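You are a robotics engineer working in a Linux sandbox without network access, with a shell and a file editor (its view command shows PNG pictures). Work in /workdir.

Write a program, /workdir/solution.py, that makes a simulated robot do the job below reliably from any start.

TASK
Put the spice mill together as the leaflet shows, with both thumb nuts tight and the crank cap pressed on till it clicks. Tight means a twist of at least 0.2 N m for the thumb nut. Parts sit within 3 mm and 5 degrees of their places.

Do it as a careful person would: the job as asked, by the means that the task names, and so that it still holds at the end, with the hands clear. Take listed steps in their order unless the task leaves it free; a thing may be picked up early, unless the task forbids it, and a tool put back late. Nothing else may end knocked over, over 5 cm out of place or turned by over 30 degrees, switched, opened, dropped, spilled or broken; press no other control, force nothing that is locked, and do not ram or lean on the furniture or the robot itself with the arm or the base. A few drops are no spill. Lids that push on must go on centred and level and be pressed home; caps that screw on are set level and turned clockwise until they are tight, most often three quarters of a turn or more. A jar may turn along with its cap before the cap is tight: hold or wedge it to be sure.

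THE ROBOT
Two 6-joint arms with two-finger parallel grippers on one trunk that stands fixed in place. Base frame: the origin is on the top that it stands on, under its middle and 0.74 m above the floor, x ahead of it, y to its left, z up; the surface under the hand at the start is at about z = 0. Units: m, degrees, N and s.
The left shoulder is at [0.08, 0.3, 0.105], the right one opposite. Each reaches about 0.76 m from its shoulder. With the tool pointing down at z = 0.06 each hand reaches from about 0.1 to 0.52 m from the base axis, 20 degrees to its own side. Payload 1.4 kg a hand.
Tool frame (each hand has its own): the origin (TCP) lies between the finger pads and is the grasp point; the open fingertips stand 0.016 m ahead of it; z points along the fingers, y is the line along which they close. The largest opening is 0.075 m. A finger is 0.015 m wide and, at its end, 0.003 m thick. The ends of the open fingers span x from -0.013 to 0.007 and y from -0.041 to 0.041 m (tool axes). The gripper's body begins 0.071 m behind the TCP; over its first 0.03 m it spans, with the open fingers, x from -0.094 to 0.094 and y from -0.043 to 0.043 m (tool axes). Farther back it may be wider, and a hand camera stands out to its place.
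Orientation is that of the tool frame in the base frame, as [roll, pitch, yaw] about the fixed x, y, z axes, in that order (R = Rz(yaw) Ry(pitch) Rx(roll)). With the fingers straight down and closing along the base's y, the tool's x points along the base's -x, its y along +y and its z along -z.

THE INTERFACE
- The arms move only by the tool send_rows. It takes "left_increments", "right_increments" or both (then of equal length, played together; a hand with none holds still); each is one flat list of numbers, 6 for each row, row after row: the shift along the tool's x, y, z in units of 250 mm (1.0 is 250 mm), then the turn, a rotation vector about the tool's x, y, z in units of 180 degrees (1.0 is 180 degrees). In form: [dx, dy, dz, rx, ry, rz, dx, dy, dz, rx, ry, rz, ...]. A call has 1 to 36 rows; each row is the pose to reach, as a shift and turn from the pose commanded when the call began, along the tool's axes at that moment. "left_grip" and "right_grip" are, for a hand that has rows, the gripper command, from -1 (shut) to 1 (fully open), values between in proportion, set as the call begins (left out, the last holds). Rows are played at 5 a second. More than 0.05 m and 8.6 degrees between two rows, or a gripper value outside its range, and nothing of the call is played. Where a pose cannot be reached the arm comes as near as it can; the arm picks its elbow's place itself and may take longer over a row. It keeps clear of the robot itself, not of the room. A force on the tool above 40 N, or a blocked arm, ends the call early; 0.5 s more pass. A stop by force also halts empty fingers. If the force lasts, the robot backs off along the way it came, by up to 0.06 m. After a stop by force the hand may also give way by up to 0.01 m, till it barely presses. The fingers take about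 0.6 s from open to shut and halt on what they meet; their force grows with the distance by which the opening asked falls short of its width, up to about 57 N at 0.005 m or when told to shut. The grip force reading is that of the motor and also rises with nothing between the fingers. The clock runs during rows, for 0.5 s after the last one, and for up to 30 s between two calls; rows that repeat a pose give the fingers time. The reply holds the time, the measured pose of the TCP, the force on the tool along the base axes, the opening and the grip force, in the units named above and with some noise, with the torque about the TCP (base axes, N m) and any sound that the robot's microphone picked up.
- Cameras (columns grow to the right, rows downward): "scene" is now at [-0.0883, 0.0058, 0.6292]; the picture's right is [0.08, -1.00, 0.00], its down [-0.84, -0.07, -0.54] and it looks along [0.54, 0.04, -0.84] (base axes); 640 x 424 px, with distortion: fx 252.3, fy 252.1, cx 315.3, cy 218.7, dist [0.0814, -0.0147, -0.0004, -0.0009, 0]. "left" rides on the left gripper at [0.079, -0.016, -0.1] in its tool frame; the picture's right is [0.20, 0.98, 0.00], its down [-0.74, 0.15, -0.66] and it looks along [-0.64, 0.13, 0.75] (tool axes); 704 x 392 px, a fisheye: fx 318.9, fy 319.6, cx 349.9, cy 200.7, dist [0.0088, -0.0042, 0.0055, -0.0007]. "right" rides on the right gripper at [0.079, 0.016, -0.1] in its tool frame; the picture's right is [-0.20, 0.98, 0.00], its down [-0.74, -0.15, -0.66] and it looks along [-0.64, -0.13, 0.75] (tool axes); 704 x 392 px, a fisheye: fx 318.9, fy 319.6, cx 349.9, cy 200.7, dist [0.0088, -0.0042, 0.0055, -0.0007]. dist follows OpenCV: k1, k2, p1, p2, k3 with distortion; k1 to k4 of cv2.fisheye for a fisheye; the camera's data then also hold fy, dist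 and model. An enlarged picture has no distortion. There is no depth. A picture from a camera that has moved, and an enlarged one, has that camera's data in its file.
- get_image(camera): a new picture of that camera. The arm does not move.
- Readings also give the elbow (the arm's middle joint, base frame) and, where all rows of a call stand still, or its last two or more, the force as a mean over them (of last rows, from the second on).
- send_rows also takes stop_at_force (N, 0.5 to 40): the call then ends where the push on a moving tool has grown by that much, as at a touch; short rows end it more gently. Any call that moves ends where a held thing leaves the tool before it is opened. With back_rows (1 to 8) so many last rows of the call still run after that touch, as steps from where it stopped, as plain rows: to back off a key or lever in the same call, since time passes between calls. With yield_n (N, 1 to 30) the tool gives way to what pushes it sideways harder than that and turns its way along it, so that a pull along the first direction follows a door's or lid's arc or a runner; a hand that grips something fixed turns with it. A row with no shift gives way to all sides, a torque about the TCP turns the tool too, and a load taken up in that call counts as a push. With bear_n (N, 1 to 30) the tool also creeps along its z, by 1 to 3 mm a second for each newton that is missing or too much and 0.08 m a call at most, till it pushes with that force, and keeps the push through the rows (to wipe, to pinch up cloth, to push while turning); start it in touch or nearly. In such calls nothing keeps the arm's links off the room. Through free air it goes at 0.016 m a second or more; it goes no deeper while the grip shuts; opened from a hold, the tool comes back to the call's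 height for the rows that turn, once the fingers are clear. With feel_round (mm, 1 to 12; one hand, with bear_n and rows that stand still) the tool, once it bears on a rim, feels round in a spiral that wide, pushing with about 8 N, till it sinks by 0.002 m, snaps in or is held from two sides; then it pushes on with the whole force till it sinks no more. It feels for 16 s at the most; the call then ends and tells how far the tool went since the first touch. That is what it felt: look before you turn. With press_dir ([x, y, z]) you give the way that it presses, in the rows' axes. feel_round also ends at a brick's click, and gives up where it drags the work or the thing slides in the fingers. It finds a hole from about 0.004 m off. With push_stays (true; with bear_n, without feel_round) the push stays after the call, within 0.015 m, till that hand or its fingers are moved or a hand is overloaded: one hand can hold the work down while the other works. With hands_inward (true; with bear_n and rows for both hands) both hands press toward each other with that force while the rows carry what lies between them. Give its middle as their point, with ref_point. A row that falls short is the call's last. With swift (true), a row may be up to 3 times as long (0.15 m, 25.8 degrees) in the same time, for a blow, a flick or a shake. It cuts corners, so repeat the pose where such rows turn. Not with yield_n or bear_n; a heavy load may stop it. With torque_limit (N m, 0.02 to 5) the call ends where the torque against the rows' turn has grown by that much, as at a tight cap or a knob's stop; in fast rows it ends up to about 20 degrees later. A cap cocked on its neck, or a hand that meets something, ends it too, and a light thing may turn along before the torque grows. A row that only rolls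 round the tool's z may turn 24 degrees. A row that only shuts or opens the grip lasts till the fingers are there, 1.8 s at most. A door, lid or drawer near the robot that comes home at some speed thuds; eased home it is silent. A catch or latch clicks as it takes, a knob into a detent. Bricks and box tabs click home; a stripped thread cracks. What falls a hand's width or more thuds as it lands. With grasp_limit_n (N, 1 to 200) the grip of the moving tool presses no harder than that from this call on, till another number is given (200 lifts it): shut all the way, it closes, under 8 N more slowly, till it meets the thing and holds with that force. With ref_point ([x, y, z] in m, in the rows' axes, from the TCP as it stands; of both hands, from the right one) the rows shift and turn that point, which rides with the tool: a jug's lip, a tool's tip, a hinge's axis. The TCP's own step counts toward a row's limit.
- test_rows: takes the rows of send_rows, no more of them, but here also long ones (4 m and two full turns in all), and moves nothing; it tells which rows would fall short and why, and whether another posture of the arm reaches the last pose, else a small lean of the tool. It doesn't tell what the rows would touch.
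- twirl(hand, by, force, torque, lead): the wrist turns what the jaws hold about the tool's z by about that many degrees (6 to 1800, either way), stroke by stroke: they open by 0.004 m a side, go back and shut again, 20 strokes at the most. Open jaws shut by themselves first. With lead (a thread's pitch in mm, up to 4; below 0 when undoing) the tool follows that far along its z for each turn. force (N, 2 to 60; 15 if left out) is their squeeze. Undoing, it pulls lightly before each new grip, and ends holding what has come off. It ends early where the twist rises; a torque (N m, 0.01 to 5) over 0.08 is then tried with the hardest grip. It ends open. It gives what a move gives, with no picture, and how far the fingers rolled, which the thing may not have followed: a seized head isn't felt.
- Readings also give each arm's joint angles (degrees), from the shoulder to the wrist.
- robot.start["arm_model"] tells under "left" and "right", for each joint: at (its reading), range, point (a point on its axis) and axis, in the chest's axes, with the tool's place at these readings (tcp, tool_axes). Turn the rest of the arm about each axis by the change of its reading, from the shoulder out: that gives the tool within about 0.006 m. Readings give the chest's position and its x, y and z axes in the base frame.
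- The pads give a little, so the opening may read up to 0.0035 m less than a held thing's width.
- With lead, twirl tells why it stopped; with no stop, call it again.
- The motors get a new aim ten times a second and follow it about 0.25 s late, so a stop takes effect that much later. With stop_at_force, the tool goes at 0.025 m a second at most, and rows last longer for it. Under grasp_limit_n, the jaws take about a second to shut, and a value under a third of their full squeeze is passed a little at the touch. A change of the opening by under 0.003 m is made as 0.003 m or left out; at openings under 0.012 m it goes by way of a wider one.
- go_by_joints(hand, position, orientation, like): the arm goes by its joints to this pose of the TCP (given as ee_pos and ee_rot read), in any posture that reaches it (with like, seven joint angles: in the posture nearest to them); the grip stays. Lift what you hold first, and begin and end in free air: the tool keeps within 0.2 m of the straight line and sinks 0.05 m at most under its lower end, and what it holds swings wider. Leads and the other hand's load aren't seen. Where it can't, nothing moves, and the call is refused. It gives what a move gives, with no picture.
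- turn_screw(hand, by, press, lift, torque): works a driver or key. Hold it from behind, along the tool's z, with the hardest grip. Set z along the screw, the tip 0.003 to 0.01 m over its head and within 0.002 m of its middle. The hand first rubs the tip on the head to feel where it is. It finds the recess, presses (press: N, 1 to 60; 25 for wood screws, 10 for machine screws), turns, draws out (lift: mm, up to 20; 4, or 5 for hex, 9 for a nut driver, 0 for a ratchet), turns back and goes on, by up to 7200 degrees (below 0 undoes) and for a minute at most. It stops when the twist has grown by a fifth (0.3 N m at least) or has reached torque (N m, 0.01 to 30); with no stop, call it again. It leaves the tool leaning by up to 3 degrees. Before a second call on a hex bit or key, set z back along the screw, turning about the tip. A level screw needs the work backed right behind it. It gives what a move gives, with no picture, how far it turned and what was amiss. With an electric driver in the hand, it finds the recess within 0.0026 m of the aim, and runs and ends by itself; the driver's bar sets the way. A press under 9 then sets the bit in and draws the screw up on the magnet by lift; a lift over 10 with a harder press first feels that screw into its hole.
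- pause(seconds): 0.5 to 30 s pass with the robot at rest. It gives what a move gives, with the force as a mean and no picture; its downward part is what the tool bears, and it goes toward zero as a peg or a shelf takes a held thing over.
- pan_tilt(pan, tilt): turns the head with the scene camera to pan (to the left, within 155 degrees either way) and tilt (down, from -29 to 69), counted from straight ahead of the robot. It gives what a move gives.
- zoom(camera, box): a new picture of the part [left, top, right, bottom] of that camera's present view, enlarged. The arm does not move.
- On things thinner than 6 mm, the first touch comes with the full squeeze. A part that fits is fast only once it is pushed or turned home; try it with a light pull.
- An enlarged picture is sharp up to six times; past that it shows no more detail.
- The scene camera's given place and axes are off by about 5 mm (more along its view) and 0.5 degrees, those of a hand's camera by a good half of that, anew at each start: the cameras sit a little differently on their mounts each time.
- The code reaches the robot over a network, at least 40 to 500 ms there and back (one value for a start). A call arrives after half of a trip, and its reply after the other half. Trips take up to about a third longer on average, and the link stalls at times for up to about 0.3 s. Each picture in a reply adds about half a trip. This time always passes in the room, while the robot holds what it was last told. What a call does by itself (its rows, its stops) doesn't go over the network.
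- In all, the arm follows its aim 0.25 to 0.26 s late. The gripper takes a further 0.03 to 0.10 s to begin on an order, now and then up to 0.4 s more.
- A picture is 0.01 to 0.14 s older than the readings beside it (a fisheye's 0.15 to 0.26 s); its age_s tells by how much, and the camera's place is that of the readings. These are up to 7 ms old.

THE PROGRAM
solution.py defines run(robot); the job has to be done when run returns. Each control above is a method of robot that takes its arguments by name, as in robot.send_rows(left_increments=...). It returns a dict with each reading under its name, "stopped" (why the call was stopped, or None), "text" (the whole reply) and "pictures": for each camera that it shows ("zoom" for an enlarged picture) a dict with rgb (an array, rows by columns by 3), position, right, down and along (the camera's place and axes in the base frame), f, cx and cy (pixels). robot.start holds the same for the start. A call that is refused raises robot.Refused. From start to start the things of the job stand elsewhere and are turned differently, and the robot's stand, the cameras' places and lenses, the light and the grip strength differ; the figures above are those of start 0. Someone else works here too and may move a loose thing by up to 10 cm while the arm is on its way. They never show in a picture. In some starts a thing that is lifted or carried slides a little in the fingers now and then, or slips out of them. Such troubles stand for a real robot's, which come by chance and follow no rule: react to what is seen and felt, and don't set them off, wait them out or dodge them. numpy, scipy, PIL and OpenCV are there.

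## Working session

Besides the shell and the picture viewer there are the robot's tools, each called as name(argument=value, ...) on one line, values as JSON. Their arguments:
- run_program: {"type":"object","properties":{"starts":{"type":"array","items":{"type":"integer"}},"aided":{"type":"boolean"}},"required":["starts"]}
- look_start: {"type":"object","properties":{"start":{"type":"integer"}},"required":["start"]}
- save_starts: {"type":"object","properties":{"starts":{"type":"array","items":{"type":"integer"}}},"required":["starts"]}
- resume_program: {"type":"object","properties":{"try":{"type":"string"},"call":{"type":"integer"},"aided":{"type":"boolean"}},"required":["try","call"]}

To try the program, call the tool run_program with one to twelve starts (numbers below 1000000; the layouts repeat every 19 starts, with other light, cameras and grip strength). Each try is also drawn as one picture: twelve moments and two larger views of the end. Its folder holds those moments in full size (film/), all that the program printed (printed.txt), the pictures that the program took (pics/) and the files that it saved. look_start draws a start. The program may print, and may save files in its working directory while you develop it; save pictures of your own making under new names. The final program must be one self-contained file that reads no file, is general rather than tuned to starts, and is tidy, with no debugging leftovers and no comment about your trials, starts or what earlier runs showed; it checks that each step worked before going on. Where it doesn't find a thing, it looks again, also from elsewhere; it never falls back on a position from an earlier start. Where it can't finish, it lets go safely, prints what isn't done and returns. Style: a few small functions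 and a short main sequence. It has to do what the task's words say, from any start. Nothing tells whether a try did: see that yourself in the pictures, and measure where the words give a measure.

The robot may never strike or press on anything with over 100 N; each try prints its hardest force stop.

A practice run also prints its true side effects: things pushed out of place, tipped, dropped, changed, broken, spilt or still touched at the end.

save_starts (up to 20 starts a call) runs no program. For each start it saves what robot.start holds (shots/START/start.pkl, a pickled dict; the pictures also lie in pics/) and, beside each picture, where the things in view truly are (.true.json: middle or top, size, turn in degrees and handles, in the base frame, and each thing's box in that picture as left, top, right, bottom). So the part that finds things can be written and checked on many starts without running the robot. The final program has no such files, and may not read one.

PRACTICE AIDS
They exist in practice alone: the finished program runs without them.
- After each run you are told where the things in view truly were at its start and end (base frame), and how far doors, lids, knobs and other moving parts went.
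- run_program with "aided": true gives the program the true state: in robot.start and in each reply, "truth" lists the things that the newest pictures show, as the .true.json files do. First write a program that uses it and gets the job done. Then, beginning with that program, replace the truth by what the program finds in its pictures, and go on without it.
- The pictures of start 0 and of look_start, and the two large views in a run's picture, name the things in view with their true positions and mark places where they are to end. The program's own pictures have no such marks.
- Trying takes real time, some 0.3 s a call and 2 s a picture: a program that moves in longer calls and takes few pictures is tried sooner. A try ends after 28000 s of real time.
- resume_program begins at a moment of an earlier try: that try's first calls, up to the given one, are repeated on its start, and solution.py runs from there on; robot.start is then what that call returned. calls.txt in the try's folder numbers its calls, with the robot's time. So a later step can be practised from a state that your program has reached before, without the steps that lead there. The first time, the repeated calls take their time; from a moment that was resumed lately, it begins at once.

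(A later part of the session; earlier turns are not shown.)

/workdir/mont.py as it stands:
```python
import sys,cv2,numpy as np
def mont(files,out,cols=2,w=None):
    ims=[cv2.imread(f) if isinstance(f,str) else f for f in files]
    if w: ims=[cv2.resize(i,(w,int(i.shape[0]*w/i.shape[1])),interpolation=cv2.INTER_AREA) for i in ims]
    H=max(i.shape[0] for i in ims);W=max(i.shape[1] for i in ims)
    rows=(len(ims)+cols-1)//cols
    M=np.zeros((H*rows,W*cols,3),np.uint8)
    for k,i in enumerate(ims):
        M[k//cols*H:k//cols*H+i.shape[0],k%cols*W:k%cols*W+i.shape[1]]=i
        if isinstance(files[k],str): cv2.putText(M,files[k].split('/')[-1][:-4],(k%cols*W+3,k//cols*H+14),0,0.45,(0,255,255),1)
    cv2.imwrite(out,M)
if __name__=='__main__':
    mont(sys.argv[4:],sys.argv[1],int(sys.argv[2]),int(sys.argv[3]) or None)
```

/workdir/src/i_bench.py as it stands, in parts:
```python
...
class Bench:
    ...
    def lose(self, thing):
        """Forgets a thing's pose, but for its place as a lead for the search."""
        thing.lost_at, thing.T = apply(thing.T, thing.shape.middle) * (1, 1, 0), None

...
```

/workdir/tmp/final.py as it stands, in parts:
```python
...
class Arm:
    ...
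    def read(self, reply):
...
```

run_program(starts=[97,98,99,100,101,102,103,104,105,106,107,108])

```text
start 97: the program ran to its end; ended at 1282 s after 809 calls; force stops 0; side effects: none; picture: runs/080_start97/film.png
truly, at the start (base frame, m): mill drawer middle [0.189, -0.232, 0.02], turned -86.0 degrees; ring burr middle [0.473, 0.069, 0.013], turned -155.0 degrees; burr spindle middle [0.303, 0.144, 0.063], turned -112.0 degrees; brass hopper middle [0.334, -0.474, 0.032], turned -178.0 degrees; mill crank middle [0.255, -0.337, 0.016], turned 143.0 degrees; thumb nut middle [0.403, 0.06, 0.009], turned 9.0 degrees; thumb nut middle [0.199, -0.432, 0.009], turned 16.0 degrees; crank cap middle [0.104, 0.04, 0.009], turned -80.0 degrees; spindle block middle [0.303, 0.144, 0.008], turned -112.0 degrees; leaflet middle [0.629, 0.08, 0.133], turned -90.0 degrees; wooden key middle [0.315, 0.661, 0.006], turned -87.0 degrees; wooden key middle [0.2, 0.661, 0.006], turned -87.0 degrees; wooden key middle [0.315, 0.713, 0.006], turned -93.0 degrees
truly, at the end (base frame, m): mill drawer middle [0.29, -0.12, 0.029], turned -90.0 degrees; ring burr middle [0.325, -0.119, 0.073], turned 150.0 degrees; burr spindle middle [0.324, -0.12, 0.107], turned -152.0 degrees; brass hopper middle [0.324, -0.12, 0.106], turned -45.0 degrees; mill crank middle [0.323, -0.157, 0.157], turned -92.0 degrees; thumb nut middle [0.376, -0.171, 0.086], turned 24.0 degrees; thumb nut middle [0.274, -0.069, 0.086], turned 143.0 degrees; crank cap middle [0.324, -0.121, 0.163], turned -20.0 degrees; spindle block middle [0.303, 0.143, 0.008], turned -112.0 degrees
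The mill is put together.

start 98: the program ran to its end; ended at 1401 s after 820 calls; force stops 0; side effects: none; picture: runs/080_start98/film.png
truly, at the start (base frame, m): mill drawer middle [0.306, 0.155, 0.02], turned -95.0 degrees; ring burr middle [0.147, 0.193, 0.013], turned -107.0 degrees; burr spindle middle [0.334, 0.295, 0.063], turned -103.0 degrees; brass hopper middle [0.427, -0.169, 0.032], turned 39.0 degrees; mill crank middle [0.198, -0.121, 0.016], turned -44.0 degrees; thumb nut middle [0.211, 0.078, 0.009], turned 63.0 degrees; thumb nut middle [0.42, -0.364, 0.009], turned -179.0 degrees; crank cap middle [0.255, 0.261, 0.009], turned 131.0 degrees; spindle block middle [0.334, 0.295, 0.008], turned -103.0 degrees; leaflet middle [0.578, 0.182, 0.133], turned -97.0 degrees
truly, at the end (base frame, m): mill drawer middle [0.29, -0.021, 0.029], turned -90.0 degrees; ring burr middle [0.325, -0.019, 0.073], turned -30.0 degrees; burr spindle middle [0.324, -0.02, 0.107], turned -152.0 degrees; brass hopper middle [0.324, -0.019, 0.106], turned 135.0 degrees; mill crank middle [0.323, -0.056, 0.157], turned -92.0 degrees; thumb nut middle [0.274, 0.031, 0.086], turned 25.0 degrees; thumb nut middle [0.376, -0.071, 0.086], turned 111.0 degrees; crank cap middle [0.324, -0.02, 0.162], turned 26.0 degrees; spindle block middle [0.333, 0.296, 0.008], turned -102.0 degrees; leaflet middle [0.578, 0.182, 0.133], turned -97.0 degrees
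The mill is put together.

start 99: the program ran to its end; ended at 1790 s after 956 calls; force stops 0; side effects: none; picture: runs/080_start99/film.png
truly, at the start (base frame, m): mill drawer middle [0.196, 0.217, 0.02], turned -65.0 degrees; ring burr middle [0.447, 0.143, 0.013], turned 158.0 degrees; burr spindle middle [0.33, 0.256, 0.063], turned -126.0 degrees; brass hopper middle [0.431, -0.231, 0.032], turned -36.0 degrees; mill crank middle [0.103, -0.04, 0.016], turned -81.0 degrees; thumb nut middle [0.461, 0.038, 0.009], turned 178.0 degrees; thumb nut middle [0.229, -0.282, 0.009], turned -41.0 degrees; crank cap middle [0.471, 0.28, 0.009], turned 76.0 degrees; spindle block middle [0.33, 0.256, 0.008], turned -126.0 degrees; leaflet middle [0.629, 0.18, 0.133], turned -90.0 degrees
truly, at the end (base frame, m): mill drawer middle [0.29, -0.021, 0.029], turned -90.0 degrees; ring burr middle [0.325, -0.02, 0.073], turned -90.0 degrees; burr spindle middle [0.325, -0.02, 0.107], turned -150.0 degrees; brass hopper middle [0.325, -0.02, 0.106], turned -44.0 degrees; mill crank middle [0.325, -0.056, 0.157], turned -90.0 degrees; thumb nut middle [0.274, 0.031, 0.086], turned 174.0 degrees; thumb nut middle [0.376, -0.071, 0.086], turned -100.0 degrees; crank cap middle [0.325, -0.02, 0.163], turned 18.0 degrees; spindle block middle [0.329, 0.257, 0.008], turned -126.0 degrees
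Mishap: the right arm was stopped (stopped in row 5 (right hand): the held thing left the tool; the commanded pose is now the measured one).
The mill is put together.

start 100: the program ran to its end; ended at 1566 s after 890 calls; force stops 0; side effects: none; picture: runs/080_start100/film.png
truly, at the start (base frame, m): mill drawer middle [0.265, 0.249, 0.02], turned 51.0 degrees; ring burr middle [0.394, 0.219, 0.013], turned 26.0 degrees; burr spindle middle [0.404, 0.353, 0.063], turned -81.0 degrees; brass hopper middle [0.508, -0.064, 0.032], turned 172.0 degrees; mill crank middle [0.32, -0.206, 0.016], turned 107.0 degrees; thumb nut middle [0.422, -0.216, 0.009], turned 41.0 degrees; thumb nut middle [0.145, 0.078, 0.009], turned -143.0 degrees; crank cap middle [0.252, 0.363, 0.009], turned -148.0 degrees; spindle block middle [0.404, 0.353, 0.008], turned -81.0 degrees; leaflet middle [0.617, 0.261, 0.133], turned -91.0 degrees
truly, at the end (base frame, m): mill drawer middle [0.29, 0.029, 0.029], turned -90.0 degrees; ring burr middle [0.325, 0.031, 0.073], turned -30.0 degrees; burr spindle middle [0.324, 0.029, 0.107], turned -150.0 degrees; brass hopper middle [0.324, 0.03, 0.106], turned 135.0 degrees; mill crank middle [0.324, -0.007, 0.157], turned -90.0 degrees; thumb nut middle [0.376, -0.021, 0.086], turned 15.0 degrees; thumb nut middle [0.274, 0.081, 0.086], turned 112.0 degrees; crank cap middle [0.324, 0.029, 0.163], turned -117.0 degrees; spindle block middle [0.403, 0.353, 0.008], turned -81.0 degrees; leaflet middle [0.617, 0.261, 0.133], turned -91.0 degrees
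Mishap: the crank is not where it was.
Mishap: the crank sits askew in the fingers.
Mishap: the left arm was stopped (stopped in row 5 (left hand): the held thing left the tool; the commanded pose is now the measured one).
The mill is put together.

start 101: the program ran to its end; ended at 1711 s after 1185 calls; force stops 0; side effects: none; picture: runs/080_start101/film.png
truly, at the start (base frame, m): mill drawer middle [0.306, -0.135, 0.02], turned 172.0 degrees; ring burr middle [0.189, 0.176, 0.013], turned -114.0 degrees; burr spindle middle [0.346, 0.315, 0.063], turned -105.0 degrees; brass hopper middle [0.284, -0.32, 0.032], turned -45.0 degrees; mill crank middle [0.53, -0.105, 0.016], turned -91.0 degrees; thumb nut middle [0.417, -0.101, 0.009], turned 31.0 degrees; thumb nut middle [0.335, 0.177, 0.009], turned -155.0 degrees; crank cap middle [0.454, 0.097, 0.009], turned 57.0 degrees; spindle block middle [0.346, 0.315, 0.008], turned -105.0 degrees; leaflet middle [0.603, 0.244, 0.133], turned -94.0 degrees
truly, at the end (base frame, m): mill drawer middle [0.29, 0.029, 0.029], turned -90.0 degrees; ring burr middle [0.325, 0.03, 0.073], turned -30.0 degrees; burr spindle middle [0.325, 0.03, 0.107], turned -151.0 degrees; brass hopper middle [0.325, 0.031, 0.106], turned -45.0 degrees; mill crank middle [0.324, -0.006, 0.157], turned -91.0 degrees; thumb nut middle [0.274, 0.081, 0.086], turned -42.0 degrees; thumb nut middle [0.376, -0.021, 0.086], turned 161.0 degrees; crank cap middle [0.325, 0.03, 0.162], turned 41.0 degrees; spindle block middle [0.344, 0.315, 0.008], turned -105.0 degrees
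Mishap: the thumb nut is not where it was.
Mishap: the thumb nut does not go in.
The mill is put together.

start 102: the program ran to its end; ended at 1112 s after 710 calls; force stops 0; side effects: none; picture: runs/080_start102/film.png
truly, at the start (base frame, m): mill drawer middle [0.358, 0.517, 0.02], turned -60.0 degrees; ring burr middle [0.424, 0.311, 0.013], turned 3.0 degrees; burr spindle middle [0.595, 0.216, 0.063], turned -119.0 degrees; brass hopper middle [0.358, 0.011, 0.032], turned 51.0 degrees; mill crank middle [0.241, 0.039, 0.016], turned -106.0 degrees; thumb nut middle [0.287, -0.119, 0.009], turned -146.0 degrees; thumb nut middle [0.063, 0.111, 0.009], turned 93.0 degrees; crank cap middle [0.554, 0.488, 0.009], turned 4.0 degrees; spindle block middle [0.595, 0.216, 0.008], turned -119.0 degrees; leaflet middle [0.715, 0.115, 0.133], turned -135.0 degrees
truly, at the end (base frame, m): mill drawer middle [0.332, 0.205, 0.029], turned -135.0 degrees; ring burr middle [0.357, 0.181, 0.073], turned -15.0 degrees; burr spindle middle [0.356, 0.181, 0.107], turned -133.0 degrees; brass hopper middle [0.356, 0.181, 0.106], turned 90.0 degrees; mill crank middle [0.332, 0.154, 0.157], turned -133.0 degrees; thumb nut middle [0.357, 0.108, 0.086], turned -7.0 degrees; thumb nut middle [0.357, 0.252, 0.086], turned 160.0 degrees; crank cap middle [0.356, 0.18, 0.162], turned -89.0 degrees
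The mill is put together.

start 103: the program ran to its end; ended at 1327 s after 808 calls; force stops 0; side effects: none; picture: runs/080_start103/film.png
truly, at the start (base frame, m): mill drawer middle [0.184, 0.11, 0.02], turned -54.0 degrees; ring burr middle [0.431, 0.322, 0.013], turned 168.0 degrees; burr spindle middle [0.298, 0.265, 0.063], turned -101.0 degrees; brass hopper middle [0.428, -0.26, 0.032], turned -120.0 degrees; mill crank middle [0.171, -0.165, 0.016], turned 54.0 degrees; thumb nut middle [0.314, -0.523, 0.009], turned 171.0 degrees; thumb nut middle [0.291, -0.266, 0.009], turned -116.0 degrees; crank cap middle [0.443, -0.088, 0.009], turned -58.0 degrees; spindle block middle [0.298, 0.265, 0.008], turned -101.0 degrees; leaflet middle [0.611, 0.21, 0.133], turned -88.0 degrees; wooden key middle [0.315, 0.711, 0.006], turned -87.0 degrees
truly, at the end (base frame, m): mill drawer middle [0.29, -0.071, 0.029], turned -90.0 degrees; ring burr middle [0.325, -0.069, 0.073], turned 90.0 degrees; burr spindle middle [0.324, -0.071, 0.107], turned -150.0 degrees; brass hopper middle [0.324, -0.07, 0.106], turned -45.0 degrees; mill crank middle [0.324, -0.107, 0.157], turned -89.0 degrees; thumb nut middle [0.376, -0.121, 0.086], turned -148.0 degrees; thumb nut middle [0.274, -0.019, 0.086], turned 3.0 degrees; crank cap middle [0.324, -0.071, 0.163], turned -126.0 degrees; spindle block middle [0.297, 0.265, 0.008], turned -101.0 degrees; leaflet middle [0.611, 0.21, 0.133], turned -88.0 degrees
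Mishap: the ring burr is not where it was.
Mishap: the crank sits askew in the fingers.
The mill is put together.

start 104: the program ran to its end; ended at 1303 s after 730 calls; force stops 0; side effects: none; picture: runs/080_start104/film.png
truly, at the start (base frame, m): mill drawer middle [0.146, 0.148, 0.02], turned 152.0 degrees; ring burr middle [0.25, 0.506, 0.013], turned -67.0 degrees; burr spindle middle [0.354, 0.456, 0.063], turned -109.0 degrees; brass hopper middle [0.391, -0.121, 0.032], turned 126.0 degrees; mill crank middle [0.12, -0.155, 0.016], turned -70.0 degrees; thumb nut middle [0.269, 0.043, 0.009], turned 103.0 degrees; thumb nut middle [0.467, 0.076, 0.009], turned 146.0 degrees; crank cap middle [0.328, 0.364, 0.009], turned 15.0 degrees; leaflet middle [0.573, 0.367, 0.133], turned -94.0 degrees; spindle block middle [0.354, 0.456, 0.008], turned -109.0 degrees
truly, at the end (base frame, m): mill drawer middle [0.29, 0.179, 0.029], turned -90.0 degrees; ring burr middle [0.325, 0.18, 0.073], turned -90.0 degrees; burr spindle middle [0.324, 0.18, 0.107], turned -151.0 degrees; brass hopper middle [0.324, 0.18, 0.106], turned 135.0 degrees; mill crank middle [0.324, 0.143, 0.157], turned -91.0 degrees; thumb nut middle [0.274, 0.231, 0.086], turned -168.0 degrees; thumb nut middle [0.376, 0.129, 0.086], turned 66.0 degrees; crank cap middle [0.324, 0.179, 0.163], turned -66.0 degrees; leaflet middle [0.573, 0.367, 0.133], turned -94.0 degrees
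The mill is put together.

start 105: the program ran to its end; ended at 1820 s after 884 calls; force stops 0; side effects: none; picture: runs/080_start105/film.png
truly, at the start (base frame, m): mill drawer middle [0.199, 0.334, 0.02], turned 164.0 degrees; ring burr middle [0.392, 0.195, 0.013], turned 88.0 degrees; burr spindle middle [0.222, 0.183, 0.063], turned -101.0 degrees; brass hopper middle [0.325, -0.164, 0.032], turned 97.0 degrees; mill crank middle [0.421, -0.029, 0.016], turned 20.0 degrees; thumb nut middle [0.04, -0.129, 0.009], turned 129.0 degrees; thumb nut middle [0.317, 0.153, 0.009], turned 171.0 degrees; crank cap middle [0.161, -0.024, 0.009], turned -63.0 degrees; leaflet middle [0.549, 0.296, 0.133], turned -86.0 degrees; spindle block middle [0.222, 0.183, 0.008], turned -101.0 degrees
truly, at the end (base frame, m): mill drawer middle [0.24, 0.031, 0.029], turned -90.0 degrees; ring burr middle [0.274, 0.03, 0.073], turned 30.0 degrees; burr spindle middle [0.275, 0.03, 0.107], turned -149.0 degrees; brass hopper middle [0.275, 0.03, 0.106], turned 135.0 degrees; mill crank middle [0.275, -0.007, 0.157], turned -89.0 degrees; thumb nut middle [0.326, -0.021, 0.086], turned 13.0 degrees; thumb nut middle [0.224, 0.081, 0.086], turned -96.0 degrees; crank cap middle [0.275, 0.03, 0.163], turned 56.0 degrees; leaflet middle [0.549, 0.296, 0.133], turned -86.0 degrees; spindle block middle [0.223, 0.183, 0.008], turned -101.0 degrees
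The mill is put together.

start 106: the program ran to its end; ended at 1654 s after 821 calls; force stops 0; side effects: none; picture: runs/080_start106/film.png
truly, at the start (base frame, m): mill drawer middle [0.288, 0.325, 0.02], turned -160.0 degrees; ring burr middle [0.386, 0.376, 0.013], turned -60.0 degrees; burr spindle middle [0.323, 0.166, 0.063], turned -74.0 degrees; brass hopper middle [0.34, -0.263, 0.032], turned -87.0 degrees; mill crank middle [0.453, -0.108, 0.016], turned 116.0 degrees; thumb nut middle [0.145, -0.227, 0.009], turned -128.0 degrees; thumb nut middle [0.172, 0.004, 0.009], turned -141.0 degrees; crank cap middle [0.272, -0.162, 0.009], turned 39.0 degrees; leaflet middle [0.548, 0.289, 0.133], turned -94.0 degrees; spindle block middle [0.323, 0.166, 0.008], turned -74.0 degrees
truly, at the end (base frame, m): mill drawer middle [0.29, -0.019, 0.029], turned -90.0 degrees; ring burr middle [0.325, -0.02, 0.073], turned -90.0 degrees; burr spindle middle [0.324, -0.021, 0.107], turned -91.0 degrees; brass hopper middle [0.324, -0.02, 0.106], turned -45.0 degrees; mill crank middle [0.323, -0.057, 0.157], turned -91.0 degrees; thumb nut middle [0.376, -0.071, 0.086], turned 107.0 degrees; thumb nut middle [0.274, 0.031, 0.086], turned -167.0 degrees; crank cap middle [0.324, -0.021, 0.163], turned 55.0 degrees; leaflet middle [0.548, 0.289, 0.133], turned -94.0 degrees; spindle block middle [0.323, 0.166, 0.008], turned -74.0 degrees
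The mill is put together.

start 107: the program ran to its end; ended at 1460 s after 755 calls; force stops 0; side effects: none; picture: runs/080_start107/film.png
truly, at the start (base frame, m): mill drawer middle [0.2, 0.208, 0.02], turned -77.0 degrees; ring burr middle [0.391, 0.167, 0.013], turned 148.0 degrees; burr spindle middle [0.416, 0.271, 0.063], turned -96.0 degrees; brass hopper middle [0.562, -0.129, 0.032], turned -56.0 degrees; mill crank middle [0.272, -0.254, 0.016], turned 52.0 degrees; thumb nut middle [0.183, -0.07, 0.009], turned -55.0 degrees; thumb nut middle [0.451, -0.155, 0.009], turned -180.0 degrees; crank cap middle [0.341, -0.152, 0.009], turned 99.0 degrees; spindle block middle [0.416, 0.271, 0.008], turned -96.0 degrees; leaflet middle [0.586, 0.295, 0.133], turned -93.0 degrees
truly, at the end (base frame, m): mill drawer middle [0.29, -0.021, 0.029], turned -90.0 degrees; ring burr middle [0.325, -0.02, 0.073], turned 90.0 degrees; burr spindle middle [0.324, -0.02, 0.107], turned -149.0 degrees; brass hopper middle [0.324, -0.02, 0.106], turned -45.0 degrees; mill crank middle [0.325, -0.057, 0.157], turned -89.0 degrees; thumb nut middle [0.274, 0.031, 0.086], turned -155.0 degrees; thumb nut middle [0.376, -0.071, 0.086], turned 59.0 degrees; crank cap middle [0.324, -0.021, 0.162], turned 69.0 degrees; spindle block middle [0.414, 0.271, 0.008], turned -96.0 degrees; leaflet middle [0.586, 0.295, 0.133], turned -93.0 degrees
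The mill is put together.

start 108: the program ran to its end; ended at 1584 s after 825 calls; force stops 0; side effects: none; picture: runs/080_start108/film.png
truly, at the start (base frame, m): mill drawer middle [0.21, 0.156, 0.02], turned 157.0 degrees; ring burr middle [0.314, 0.148, 0.013], turned -114.0 degrees; burr spindle middle [0.426, 0.208, 0.063], turned -59.0 degrees; brass hopper middle [0.516, -0.315, 0.032], turned -117.0 degrees; mill crank middle [0.338, -0.304, 0.016], turned 160.0 degrees; thumb nut middle [0.129, -0.044, 0.009], turned 159.0 degrees; thumb nut middle [0.389, -0.232, 0.009], turned 159.0 degrees; crank cap middle [0.354, 0.222, 0.009], turned 44.0 degrees; spindle block middle [0.426, 0.208, 0.008], turned -59.0 degrees; leaflet middle [0.617, 0.177, 0.133], turned -92.0 degrees
truly, at the end (base frame, m): mill drawer middle [0.29, -0.02, 0.029], turned -90.0 degrees; ring burr middle [0.325, -0.019, 0.073], turned -150.0 degrees; burr spindle middle [0.324, -0.02, 0.107], turned -90.0 degrees; brass hopper middle [0.324, -0.02, 0.106], turned -45.0 degrees; mill crank middle [0.324, -0.056, 0.157], turned -91.0 degrees; thumb nut middle [0.274, 0.031, 0.086], turned -101.0 degrees; thumb nut middle [0.376, -0.071, 0.086], turned 145.0 degrees; crank cap middle [0.324, -0.02, 0.162], turned 12.0 degrees
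Mishap: the right arm was stopped (stopped in row 5 (right hand): the held thing left the tool; the commanded pose is now the measured one).
The mill is put together.
```

View /workdir/runs/080_start100/film.png

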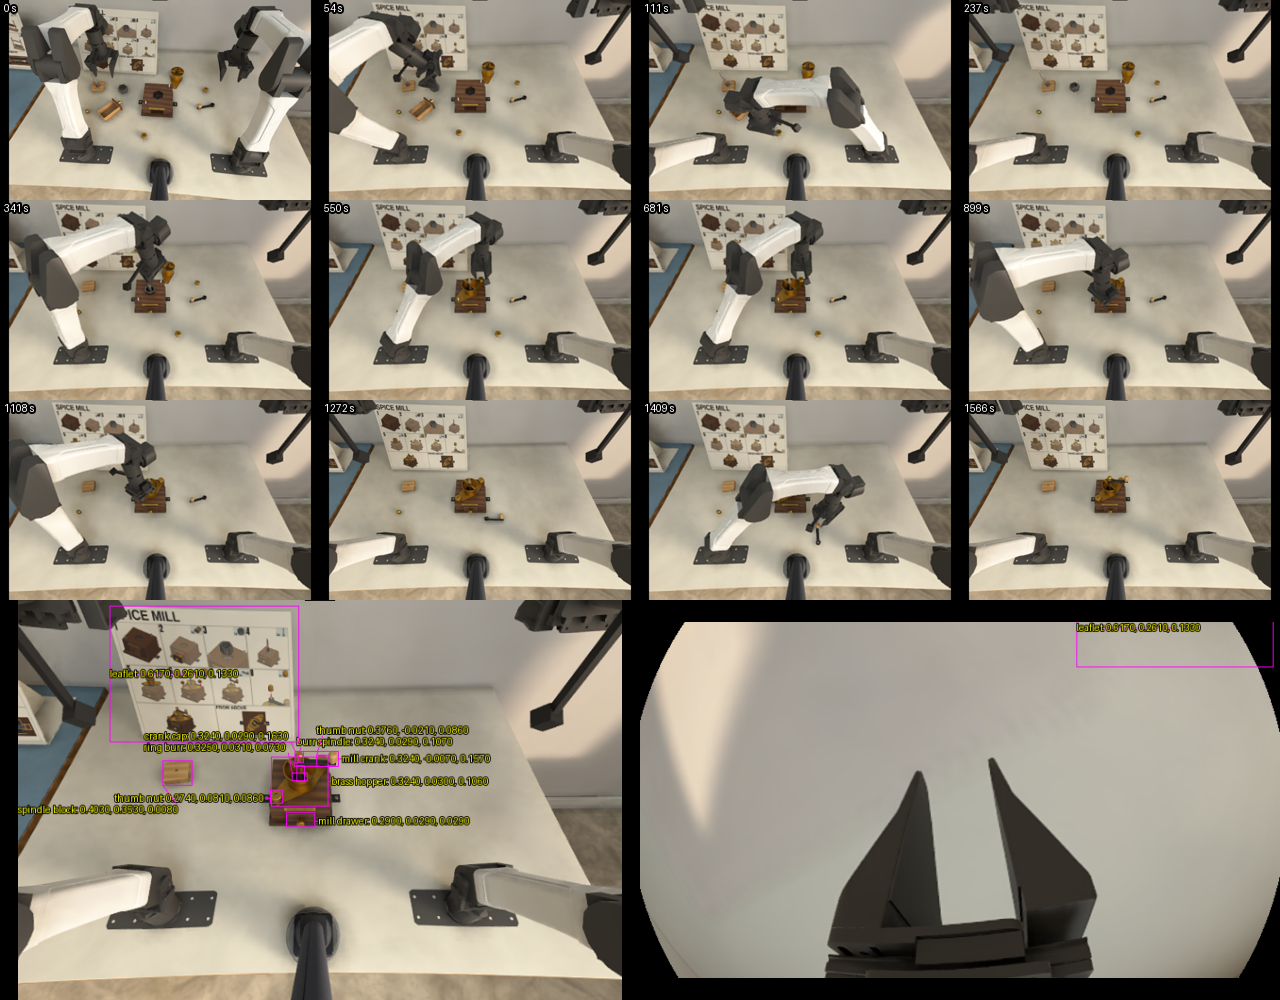

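```bash
cd /workdir && cp solution.py old/final_080.py && rm -rf old/src_080 && cp -r src old/src_080 && ls runs/080_start100 && cat exp/mid2.py && for s in 97 98 99 100 101 102 103 104 105 106 107 108; do echo $s $(grep -c -i snap runs/080_start$s/calls.txt); done; tail -3 runs/080_start100/calls.txt | cut -c1-300
```

```text
calls.txt
film
film.png
pics
printed.txt
solution.py

CASES={647.1: ('071_start2/', '2', 3), 608.2: ('071_start3/', '2', 3), 444.8: ('071_start9/', '0', 1), 671.6: ('071_start5/', '2', 3), 941.3: ('071_start8/', '2', 3)}
RESUME=1; K=[0]; TRIES=5
RealBench=Bench
def Bench(robot):
    global Bench
    Bench=RealBench
    run_,tag,K[0]=CASES[min(CASES,key=lambda t:abs(t-robot.start['time']))]
    b=load(robot.r,run_,tag); r=b.robot.pause(seconds=0.5)
    for a in b.arms: a.read(r); a.sent=a.reading; a.sure=False; a.resting=False; a.offset=a.usual_offset
    b.lose(b.parts[K[0]]); b.first=True
    return b
real_install=install
def install(bench,part,fit):
    if bench.first: bench.first=False; raise Trouble('dropped')
    real_install(bench,part,fit)
    if part is bench.parts[K[0]]: raise SystemExit
say=lambda *a,**k: __import__('builtins').print(*a,**k) if k else None
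97 0
98 0
99 0
100 0
101 0
102 0
103 0
104 0
105 0
106 0
107 0
108 0
888 1560.2 s zoom
889 1561.4 s zoom
890 1566.1 s send_rows
```

```bash
cd /workdir && cat mk.sh; ls exp | tr '\n' ' '; grep -n "def load" -A28 src/*.py exp/*.py dbg*.py 2>/dev/null | head -60; ls runs/071_start9/pics | grep scene.png | tail -8; ls runs/071_start3/pics | grep scene.png | tail -12
```

```text
#!/bin/bash
cd /workdir
export LC_ALL=C
cat src/[a-z]*_*.py exp/common.py "$@" > /workdir/solution.py
calib.py close.py common.py dr.py drop.py drop2.py drop3.py drop4.py drop5.py drop6.py e1.py e10.py e11.py e12.py e13.py e14.py e15.py e2.py e3.py e4.py e5.py e6.py e7.py e8.py e9.py feel.py fric.py fric2.py go.py guard.py knurl.py mid.py mid2.py survey.py tq.py twist.py exp/common.py:56:def load(robot,run,tag):
exp/common.py-57-    import glob
exp/common.py-58-    st=pickle.load(open(glob.glob(f'/workdir/runs/{run}ck_{tag}.pkl' if run[-1]=='/' else f'/workdir/runs/{run}*/ck_{tag}.pkl')[0],'rb'))
exp/common.py-59-    global Arm
exp/common.py-60-    keep=Arm; Arm=lambda *a:None
exp/common.py-61-    b=Bench(Tap(robot,st['n'])); Arm=keep; vars(b).update({k:v for k,v in st['rest'].items() if k!='last_seen'})
exp/common.py-62-    for t,d in zip((b.mill,b.block,b.leaflet,*b.parts),st['things']): vars(t).update(d)
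exp/common.py-63-    b.arms=[]
exp/common.py-64-    for d in st['arms']:
exp/common.py-65-        a=Arm.__new__(Arm); a.sounds=''; a.width=0; a.asked=75; a.mishaps=[]; vars(a).update(d); a.robot=b.robot; a.lens=View(d['lens'],a.mount); a.part=None if d['part'] is None else b.parts[d['part']]; b.arms.append(a)
exp/common.py-66-    return b
exp/common.py-67-
exp/common.py-68-LAG=open('lag.txt','w')
exp/common.py-69-def laglog(a,before,aims):
exp/common.py-70-    import sys
exp/common.py-71-    say(sys._getframe(2).f_code.co_name,a.side,a.part.name.replace(' ','_') if a.part else '-',*np.r_[before,a.motors,a.aim-a.offset,a.force].round(2),file=LAG,flush=True)
exp/common.py-72-
exp/common.py-73-def bias(b,arm,part,tag,T0=None):
exp/common.py-74-    T0=part.T if T0 is None else T0
exp/common.py-75-    v=arm.look(apply(part.T,part.shape.middle),part.shape.radius+4*MM)
exp/common.py-76-    T,s=v.locate(part.shape,part.T,(6,6,6,1,1,1),others=b.blinds(part,v))
exp/common.py-77-    m0,m=apply(T0,part.shape.middle),apply(T,part.shape.middle); ray=unit(m0-v.eye)
exp/common.py-78-    print(f'  BIAS {tag} {part.name} {s:.2f} along {(m-m0)@ray/MM:.2f} of {norm(m0-v.eye)/MM:.0f}',(m-m0)/MM,'in tool',apply(inv(arm.T),m)/MM)
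exp/common.py-79-
exp/common.py-80-def nut_truth(b,arm,nut):
exp/common.py-81-    arm.look(apply(nut.T,nut.shape.middle),0.03)
exp/common.py-82-    ts=[t for t in b.robot.last.get('truth',[]) if t['name']=='thumb nut' and norm(np.array(t['centre'])-nut.T[:3,3])<0.04]
exp/common.py-83-    return ts and (ts[0]['centre'][2],ts[0]['yaw'],ts[0].get('tilt'))
exp/common.py-84-
068_scene.png
160_scene.png
178_scene.png
179_scene.png
180_scene.png
236_scene.png
237_scene.png
238_scene.png
018_scene.png
019_scene.png
070_scene.png
127_scene.png
175_scene.png
227_scene.png
255_scene.png
256_scene.png
257_scene.png
326_scene.png
327_scene.png
328_scene.png
```

```bash
cd /workdir && python3 - <<'E'
s=open('exp/mid2.py').read()
s=s.replace("    b.lose(b.parts[K[0]]); b.first=True\n","""    pic={'071_start3/':'227','071_start9/':'160'}.get(run_)
    if pic: b.earlier=cv2.imread(f'/workdir/runs/{run_}pics/{pic}_scene.png')[...,::-1].copy()
    b.lose(b.parts[K[0]]); b.first=True
""")
open('exp/mid2.py','w').write(s)
E
./mk.sh exp/mid2.py; python3 mont.py /tmp/m.png 2 640 runs/071_start9/pics/160_scene.png runs/071_start9/pics/180_scene.png runs/071_start3/pics/227_scene.png runs/071_start3/pics/257_scene.png
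```

```text
(no output)
```

View /tmp/m.png

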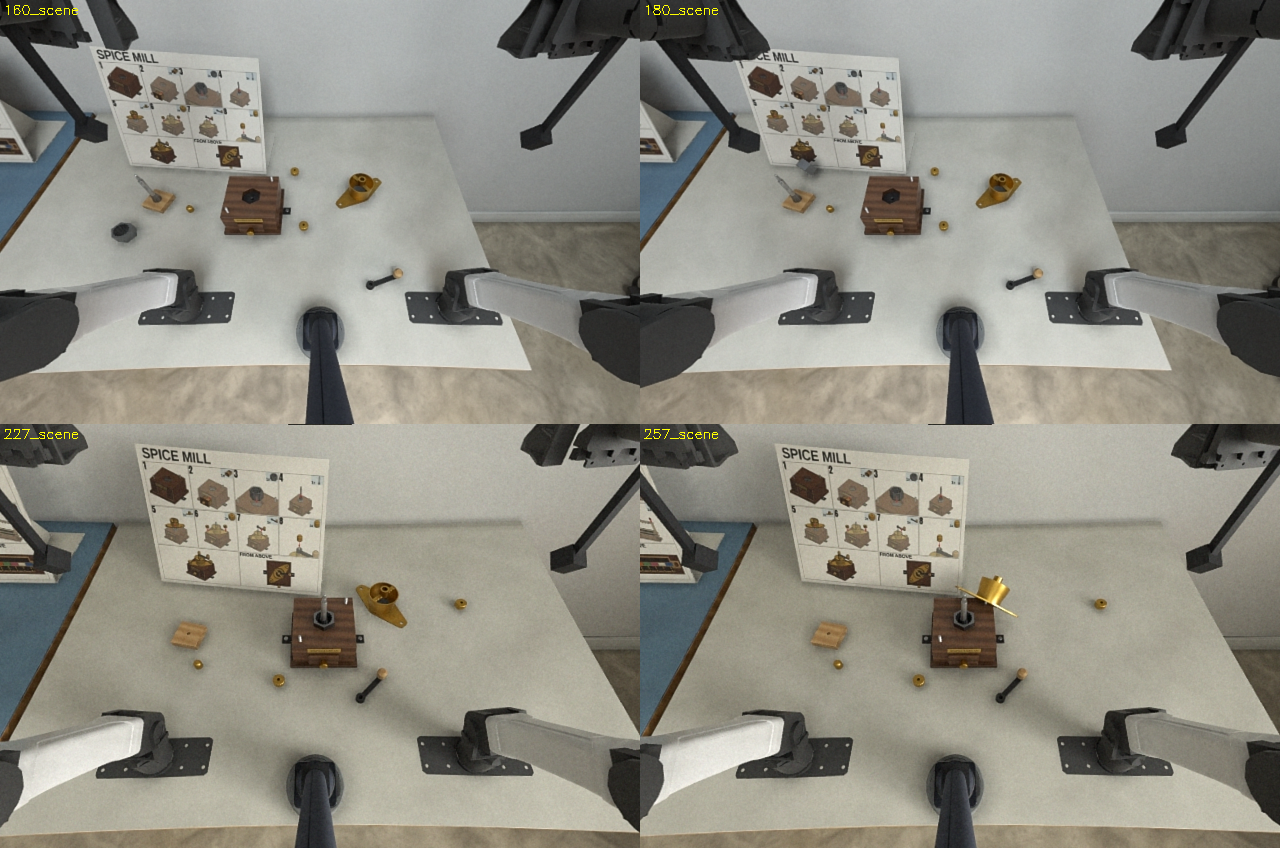

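resume_program(try="071_start9", call=196)

```text
start 9: the program ran to its end; ended at 925 s after 231 calls; force stops 0; side effects: none; picture: runs/081_start9/film.png
truly, at the start (base frame, m): mill drawer middle [0.146, 0.148, 0.02], turned 152.0 degrees; ring burr middle [0.25, 0.506, 0.013], turned -67.0 degrees; burr spindle middle [0.354, 0.456, 0.063], turned -109.0 degrees; brass hopper middle [0.391, -0.121, 0.032], turned 126.0 degrees; mill crank middle [0.12, -0.155, 0.016], turned -70.0 degrees; thumb nut middle [0.269, 0.043, 0.009], turned 103.0 degrees; thumb nut middle [0.467, 0.076, 0.009], turned 146.0 degrees; crank cap middle [0.328, 0.364, 0.009], turned 15.0 degrees; leaflet middle [0.573, 0.367, 0.133], turned -94.0 degrees; spindle block middle [0.354, 0.456, 0.008], turned -109.0 degrees
truly, at the end (base frame, m): mill drawer middle [0.29, 0.179, 0.029], turned -90.0 degrees; ring burr middle [0.467, 0.459, 0.027], turned 54.0 degrees; burr spindle middle [0.354, 0.456, 0.063], turned -109.0 degrees; brass hopper middle [0.391, -0.121, 0.032], turned 126.0 degrees; mill crank middle [0.12, -0.155, 0.016], turned -70.0 degrees; thumb nut middle [0.269, 0.043, 0.009], turned 103.0 degrees; thumb nut middle [0.467, 0.076, 0.009], turned 146.0 degrees; crank cap middle [0.328, 0.364, 0.009], turned 15.0 degrees; leaflet middle [0.574, 0.367, 0.133], turned -94.0 degrees
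```

```bash
cd /workdir && cut -c1-220 runs/081_start9/log.txt | head -70; ls runs/081_start9/pics | tr '\n' ' '
```

```text
Mishap: dropped.
  check block shown 0.96 share 0.85
  check hopper shown 1.00 share 0.82
  check thumb nut shown 1.00 share 0.72
  check thumb nut shown 1.00 share 0.72
  check crank shown 1.00 share 0.84
  check crank cap shown 0.99 share 0.98
  patch [0.11 0.59] 37 None #1
  patch [0.48 0.44] 32 None #2
  patch [0.03 0.54] 24 None #3
     ring burr [-0. -0. -1.] share 0.25 merit 1.14 heading 45
     ring burr [-0.  1. -0.] share 0.26 merit 1.15 heading 14
     ring burr [-0. -0.  1.] share 0.32 merit 1.20 heading -45
  inspect ring burr 0.32 177 [527.13 481.89  14.17] #4
     ring burr [-0. -0. -1.] share 0.24 merit 1.09 heading 15
     ring burr [-0.  1. -0.] share 0.44 merit 1.31 heading -167
     ring burr [-0. -0.  1.] share 0.27 merit 1.13 heading -91
  patch [0.47 0.44] 213 None #5
  patch [0.1  0.37] 48 None #6
     ring burr [-0. -0. -1.] share 0.00 merit 0.00 heading 15
     ring burr [-0.  1. -0.] share 0.80 merit 1.25 heading -109
     ring burr [-0. -0.  1.] share 0.63 merit 1.16 heading -61
    ring burr [ 0.  1. -0.] share 0.80 shown 0.00 filled 0.00 of patch 0.00
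  patch [0.47 0.46] 202 None #7
     ring burr [-0. -0. -1.] share 0.22 merit 0.91 heading -0
     ring burr [-0.  1. -0.] share 0.39 merit 1.21 heading 17
     ring burr [-0. -0.  1.] share 0.24 merit 0.84 heading -54
  patch [0.67 0.2 ] 262 None #8
  patch [0.48 0.47] 21 None #9
     ring burr [-0. -0. -1.] share 0.20 merit 0.97 heading 53
     ring burr [-0.  1. -0.] share 0.59 merit 1.15 heading -104
     ring burr [-0. -0.  1.] share 0.16 merit 0.94 heading -95
    ring burr [0.02 1.   0.01] share 0.59 shown 0.00 filled 0.00 of patch 0.00
  patch [0.48 0.45] 179 None #10
  patch [0.43 0.24] 26 None #11
  patch [0.36 0.41] 67 None #12
  patch [0.47 0.42] 53 None #13
  patch [0.06 0.01] 21 None #14
  patch [0.1  0.37] 64 None #15
     ring burr [-0. -0. -1.] share 0.31 merit 1.14 heading 19
     ring burr [-0.  1. -0.] share 0.23 merit 1.12 heading 103
     ring burr [-0. -0.  1.] share 0.30 merit 1.15 heading -59
  patch [0.61 0.21] 2525 None #16
  patch [0.46 0.06] 73 None #17
     ring burr [-0. -0. -1.] share 0.00 merit 0.00 heading 0
     ring burr [-0.  1. -0.] share 0.00 merit 0.00 heading -90
     ring burr [-0. -0.  1.] share 0.00 merit 0.00 heading -90
  patch [0.59 0.17] 839 None #18
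     ring burr [-0. -0. -1.] share 0.06 merit 0.66 heading 14
     ring burr [-0.  1. -0.] share 0.15 merit 0.78 heading -30
     ring burr [-0. -0.  1.] share 0.06 merit 0.65 heading -76
  patch [0.45 0.05] 173 None #19
     ring burr [-0. -0. -1.] share 0.00 merit 0.00 heading 0
     ring burr [-0.  1. -0.] share 0.00 merit 0.00 heading -90
     ring burr [-0. -0.  1.] share 0.00 merit 0.00 heading -90
  patch [0.37 0.09] 121 None #20
     ring burr [-0. -0. -1.] share 0.00 merit 0.00 heading 0
     ring burr [-0.  1. -0.] share 0.00 merit 0.00 heading -90
     ring burr [-0. -0.  1.] share 0.00 merit 0.00 heading -90
  patch [0.31 0.07] 91 None #21
  patch [0.26 0.02] 66 None #22
  patch [ 0.33 -0.09] 46 None #23
Mishap: the ring burr is not to be found.
  check block shown 0.96 share 0.85
  check hopper shown 1.00 share 0.83
  check thumb nut shown 1.00 share 0.72
  check thumb nut shown 1.00 share 0.73
  check crank shown 1.00 share 0.85
  check crank cap shown 0.99 share 0.98
     ring burr [-0. -0. -1.] share 0.28 merit 1.17 heading -1
234_zoom.json 234_zoom.png 247_scene.json 247_scene.png 248_scene.json 248_scene.png 249_zoom.json 249_zoom.png 250_zoom.json 250_zoom.png 251_zoom.json 251_zoom.png 253_zoom.json 253_zoom.png 255_left.json 255_left.png 256_zoom.json 256_zoom.png 258_left.json 258_left.png 259_zoom.json 259_zoom.png 262_left.json 262_left.png 263_zoom.json 263_zoom.png 265_left.json 265_left.png 267_left.json 267_left.png 268_zoom.json 268_zoom.png 269_zoom.json 269_zoom.png 271_left.json 271_left.png 272_zoom.json 272_zoom.png 273_zoom.json 273_zoom.png 276_left.json 276_left.png 278_left.json 278_left.png 279_zoom.json 279_zoom.png 280_zoom.json 280_zoom.png 281_zoom.json 281_zoom.png 283_left.json 283_left.png 284_zoom.json 284_zoom.png 287_right.json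 287_right.png 288_zoom.json 288_zoom.png 290_zoom.json 290_zoom.png 293_left.json 293_left.png 296_right.json 296_right.png 297_zoom.json 297_zoom.png 298_zoom.json 298_zoom.png 299_zoom.json 299_zoom.png 300_zoom.json 300_zoom.png 301_zoom.json 301_zoom.png 302_zoom.json 302_zoom.png 308_scene.json 308_scene.png 309_scene.json 309_scene.png 310_zoom.json 310_zoom.png 311_zoom.json 311_zoom.png 313_zoom.json 313_zoom.png 315_left.json 315_left.png 316_zoom.json 316_zoom.png 318_left.json 318_left.png 320_left.json 320_left.png 321_zoom.json 321_zoom.png 323_left.json 323_left.png 324_zoom.json 324_zoom.png 325_zoom.json 325_zoom.png 328_left.json 328_left.png 329_zoom.json 329_zoom.png 330_zoom.json 330_zoom.png 332_left.json 332_left.png 334_left.json 334_left.png 335_zoom.json 335_zoom.png 336_zoom.json 336_zoom.png 338_left.json 338_left.png 339_zoom.json 339_zoom.png 343_right.json 343_right.png 344_zoom.json 344_zoom.png 345_zoom.json 345_zoom.png 348_left.json 348_left.png 351_right.json 351_right.png 352_zoom.json 352_zoom.png 353_zoom.json 353_zoom.png 354_zoom.json 354_zoom.png 355_zoom.json 355_zoom.png 356_zoom.json 356_zoom.png 357_zoom.json 357_zoom.png 363_scene.json 363_scene.png 364_scene.json 364_scene.png 365_zoom.json 365_zoom.png 366_zoom.json 366_zoom.png 368_zoom.json 368_zoom.png 370_left.json 370_left.png 371_zoom.json 371_zoom.png 373_left.json 373_left.png 375_left.json 375_left.png 376_zoom.json 376_zoom.png 378_left.json 378_left.png 379_zoom.json 379_zoom.png 380_zoom.json 380_zoom.png 382_left.json 382_left.png 383_zoom.json 383_zoom.png 385_zoom.json 385_zoom.png 387_left.json 387_left.png 389_left.json 389_left.png 390_zoom.json 390_zoom.png 391_zoom.json 391_zoom.png 392_zoom.json 392_zoom.png 395_left.json 395_left.png 396_zoom.json 396_zoom.png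 399_right.json 399_right.png 400_zoom.json 400_zoom.png 401_zoom.json 401_zoom.png 405_left.json 405_left.png 408_right.json 408_right.png 409_zoom.json 409_zoom.png 410_zoom.json 410_zoom.png 411_zoom.json 411_zoom.png 414_zoom.json 414_zoom.png 419_scene.json 419_scene.png 420_scene.json 420_scene.png 421_zoom.json 421_zoom.png 422_zoom.json 422_zoom.png 424_zoom.json 424_zoom.png 426_left.json 426_left.png 427_zoom.json 427_zoom.png 429_left.json 429_left.png 431_left.json 431_left.png 432_zoom.json 432_zoom.png 434_left.json 434_left.png 435_zoom.json 435_zoom.png 436_zoom.json 436_zoom.png 438_left.json 438_left.png 439_zoom.json 439_zoom.png 440_zoom.json 440_zoom.png 443_left.json 443_left.png 445_left.json 445_left.png 446_zoom.json 446_zoom.png 447_zoom.json 447_zoom.png 448_zoom.json 448_zoom.png 451_left.json 451_left.png 452_zoom.json 452_zoom.png 455_right.json 455_right.png 456_zoom.json 456_zoom.png 457_zoom.json 457_zoom.png 460_left.json 460_left.png 464_right.json 464_right.png 465_zoom.json 465_zoom.png 466_zoom.json 466_zoom.png 467_zoom.json 467_zoom.png 468_zoom.json 468_zoom.png 469_zoom.json 469_zoom.png 470_zoom.json 470_zoom.png 471_zoom.json 471_zoom.png 472_zoom.json 472_zoom.png 477_scene.json 477_scene.png 
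```

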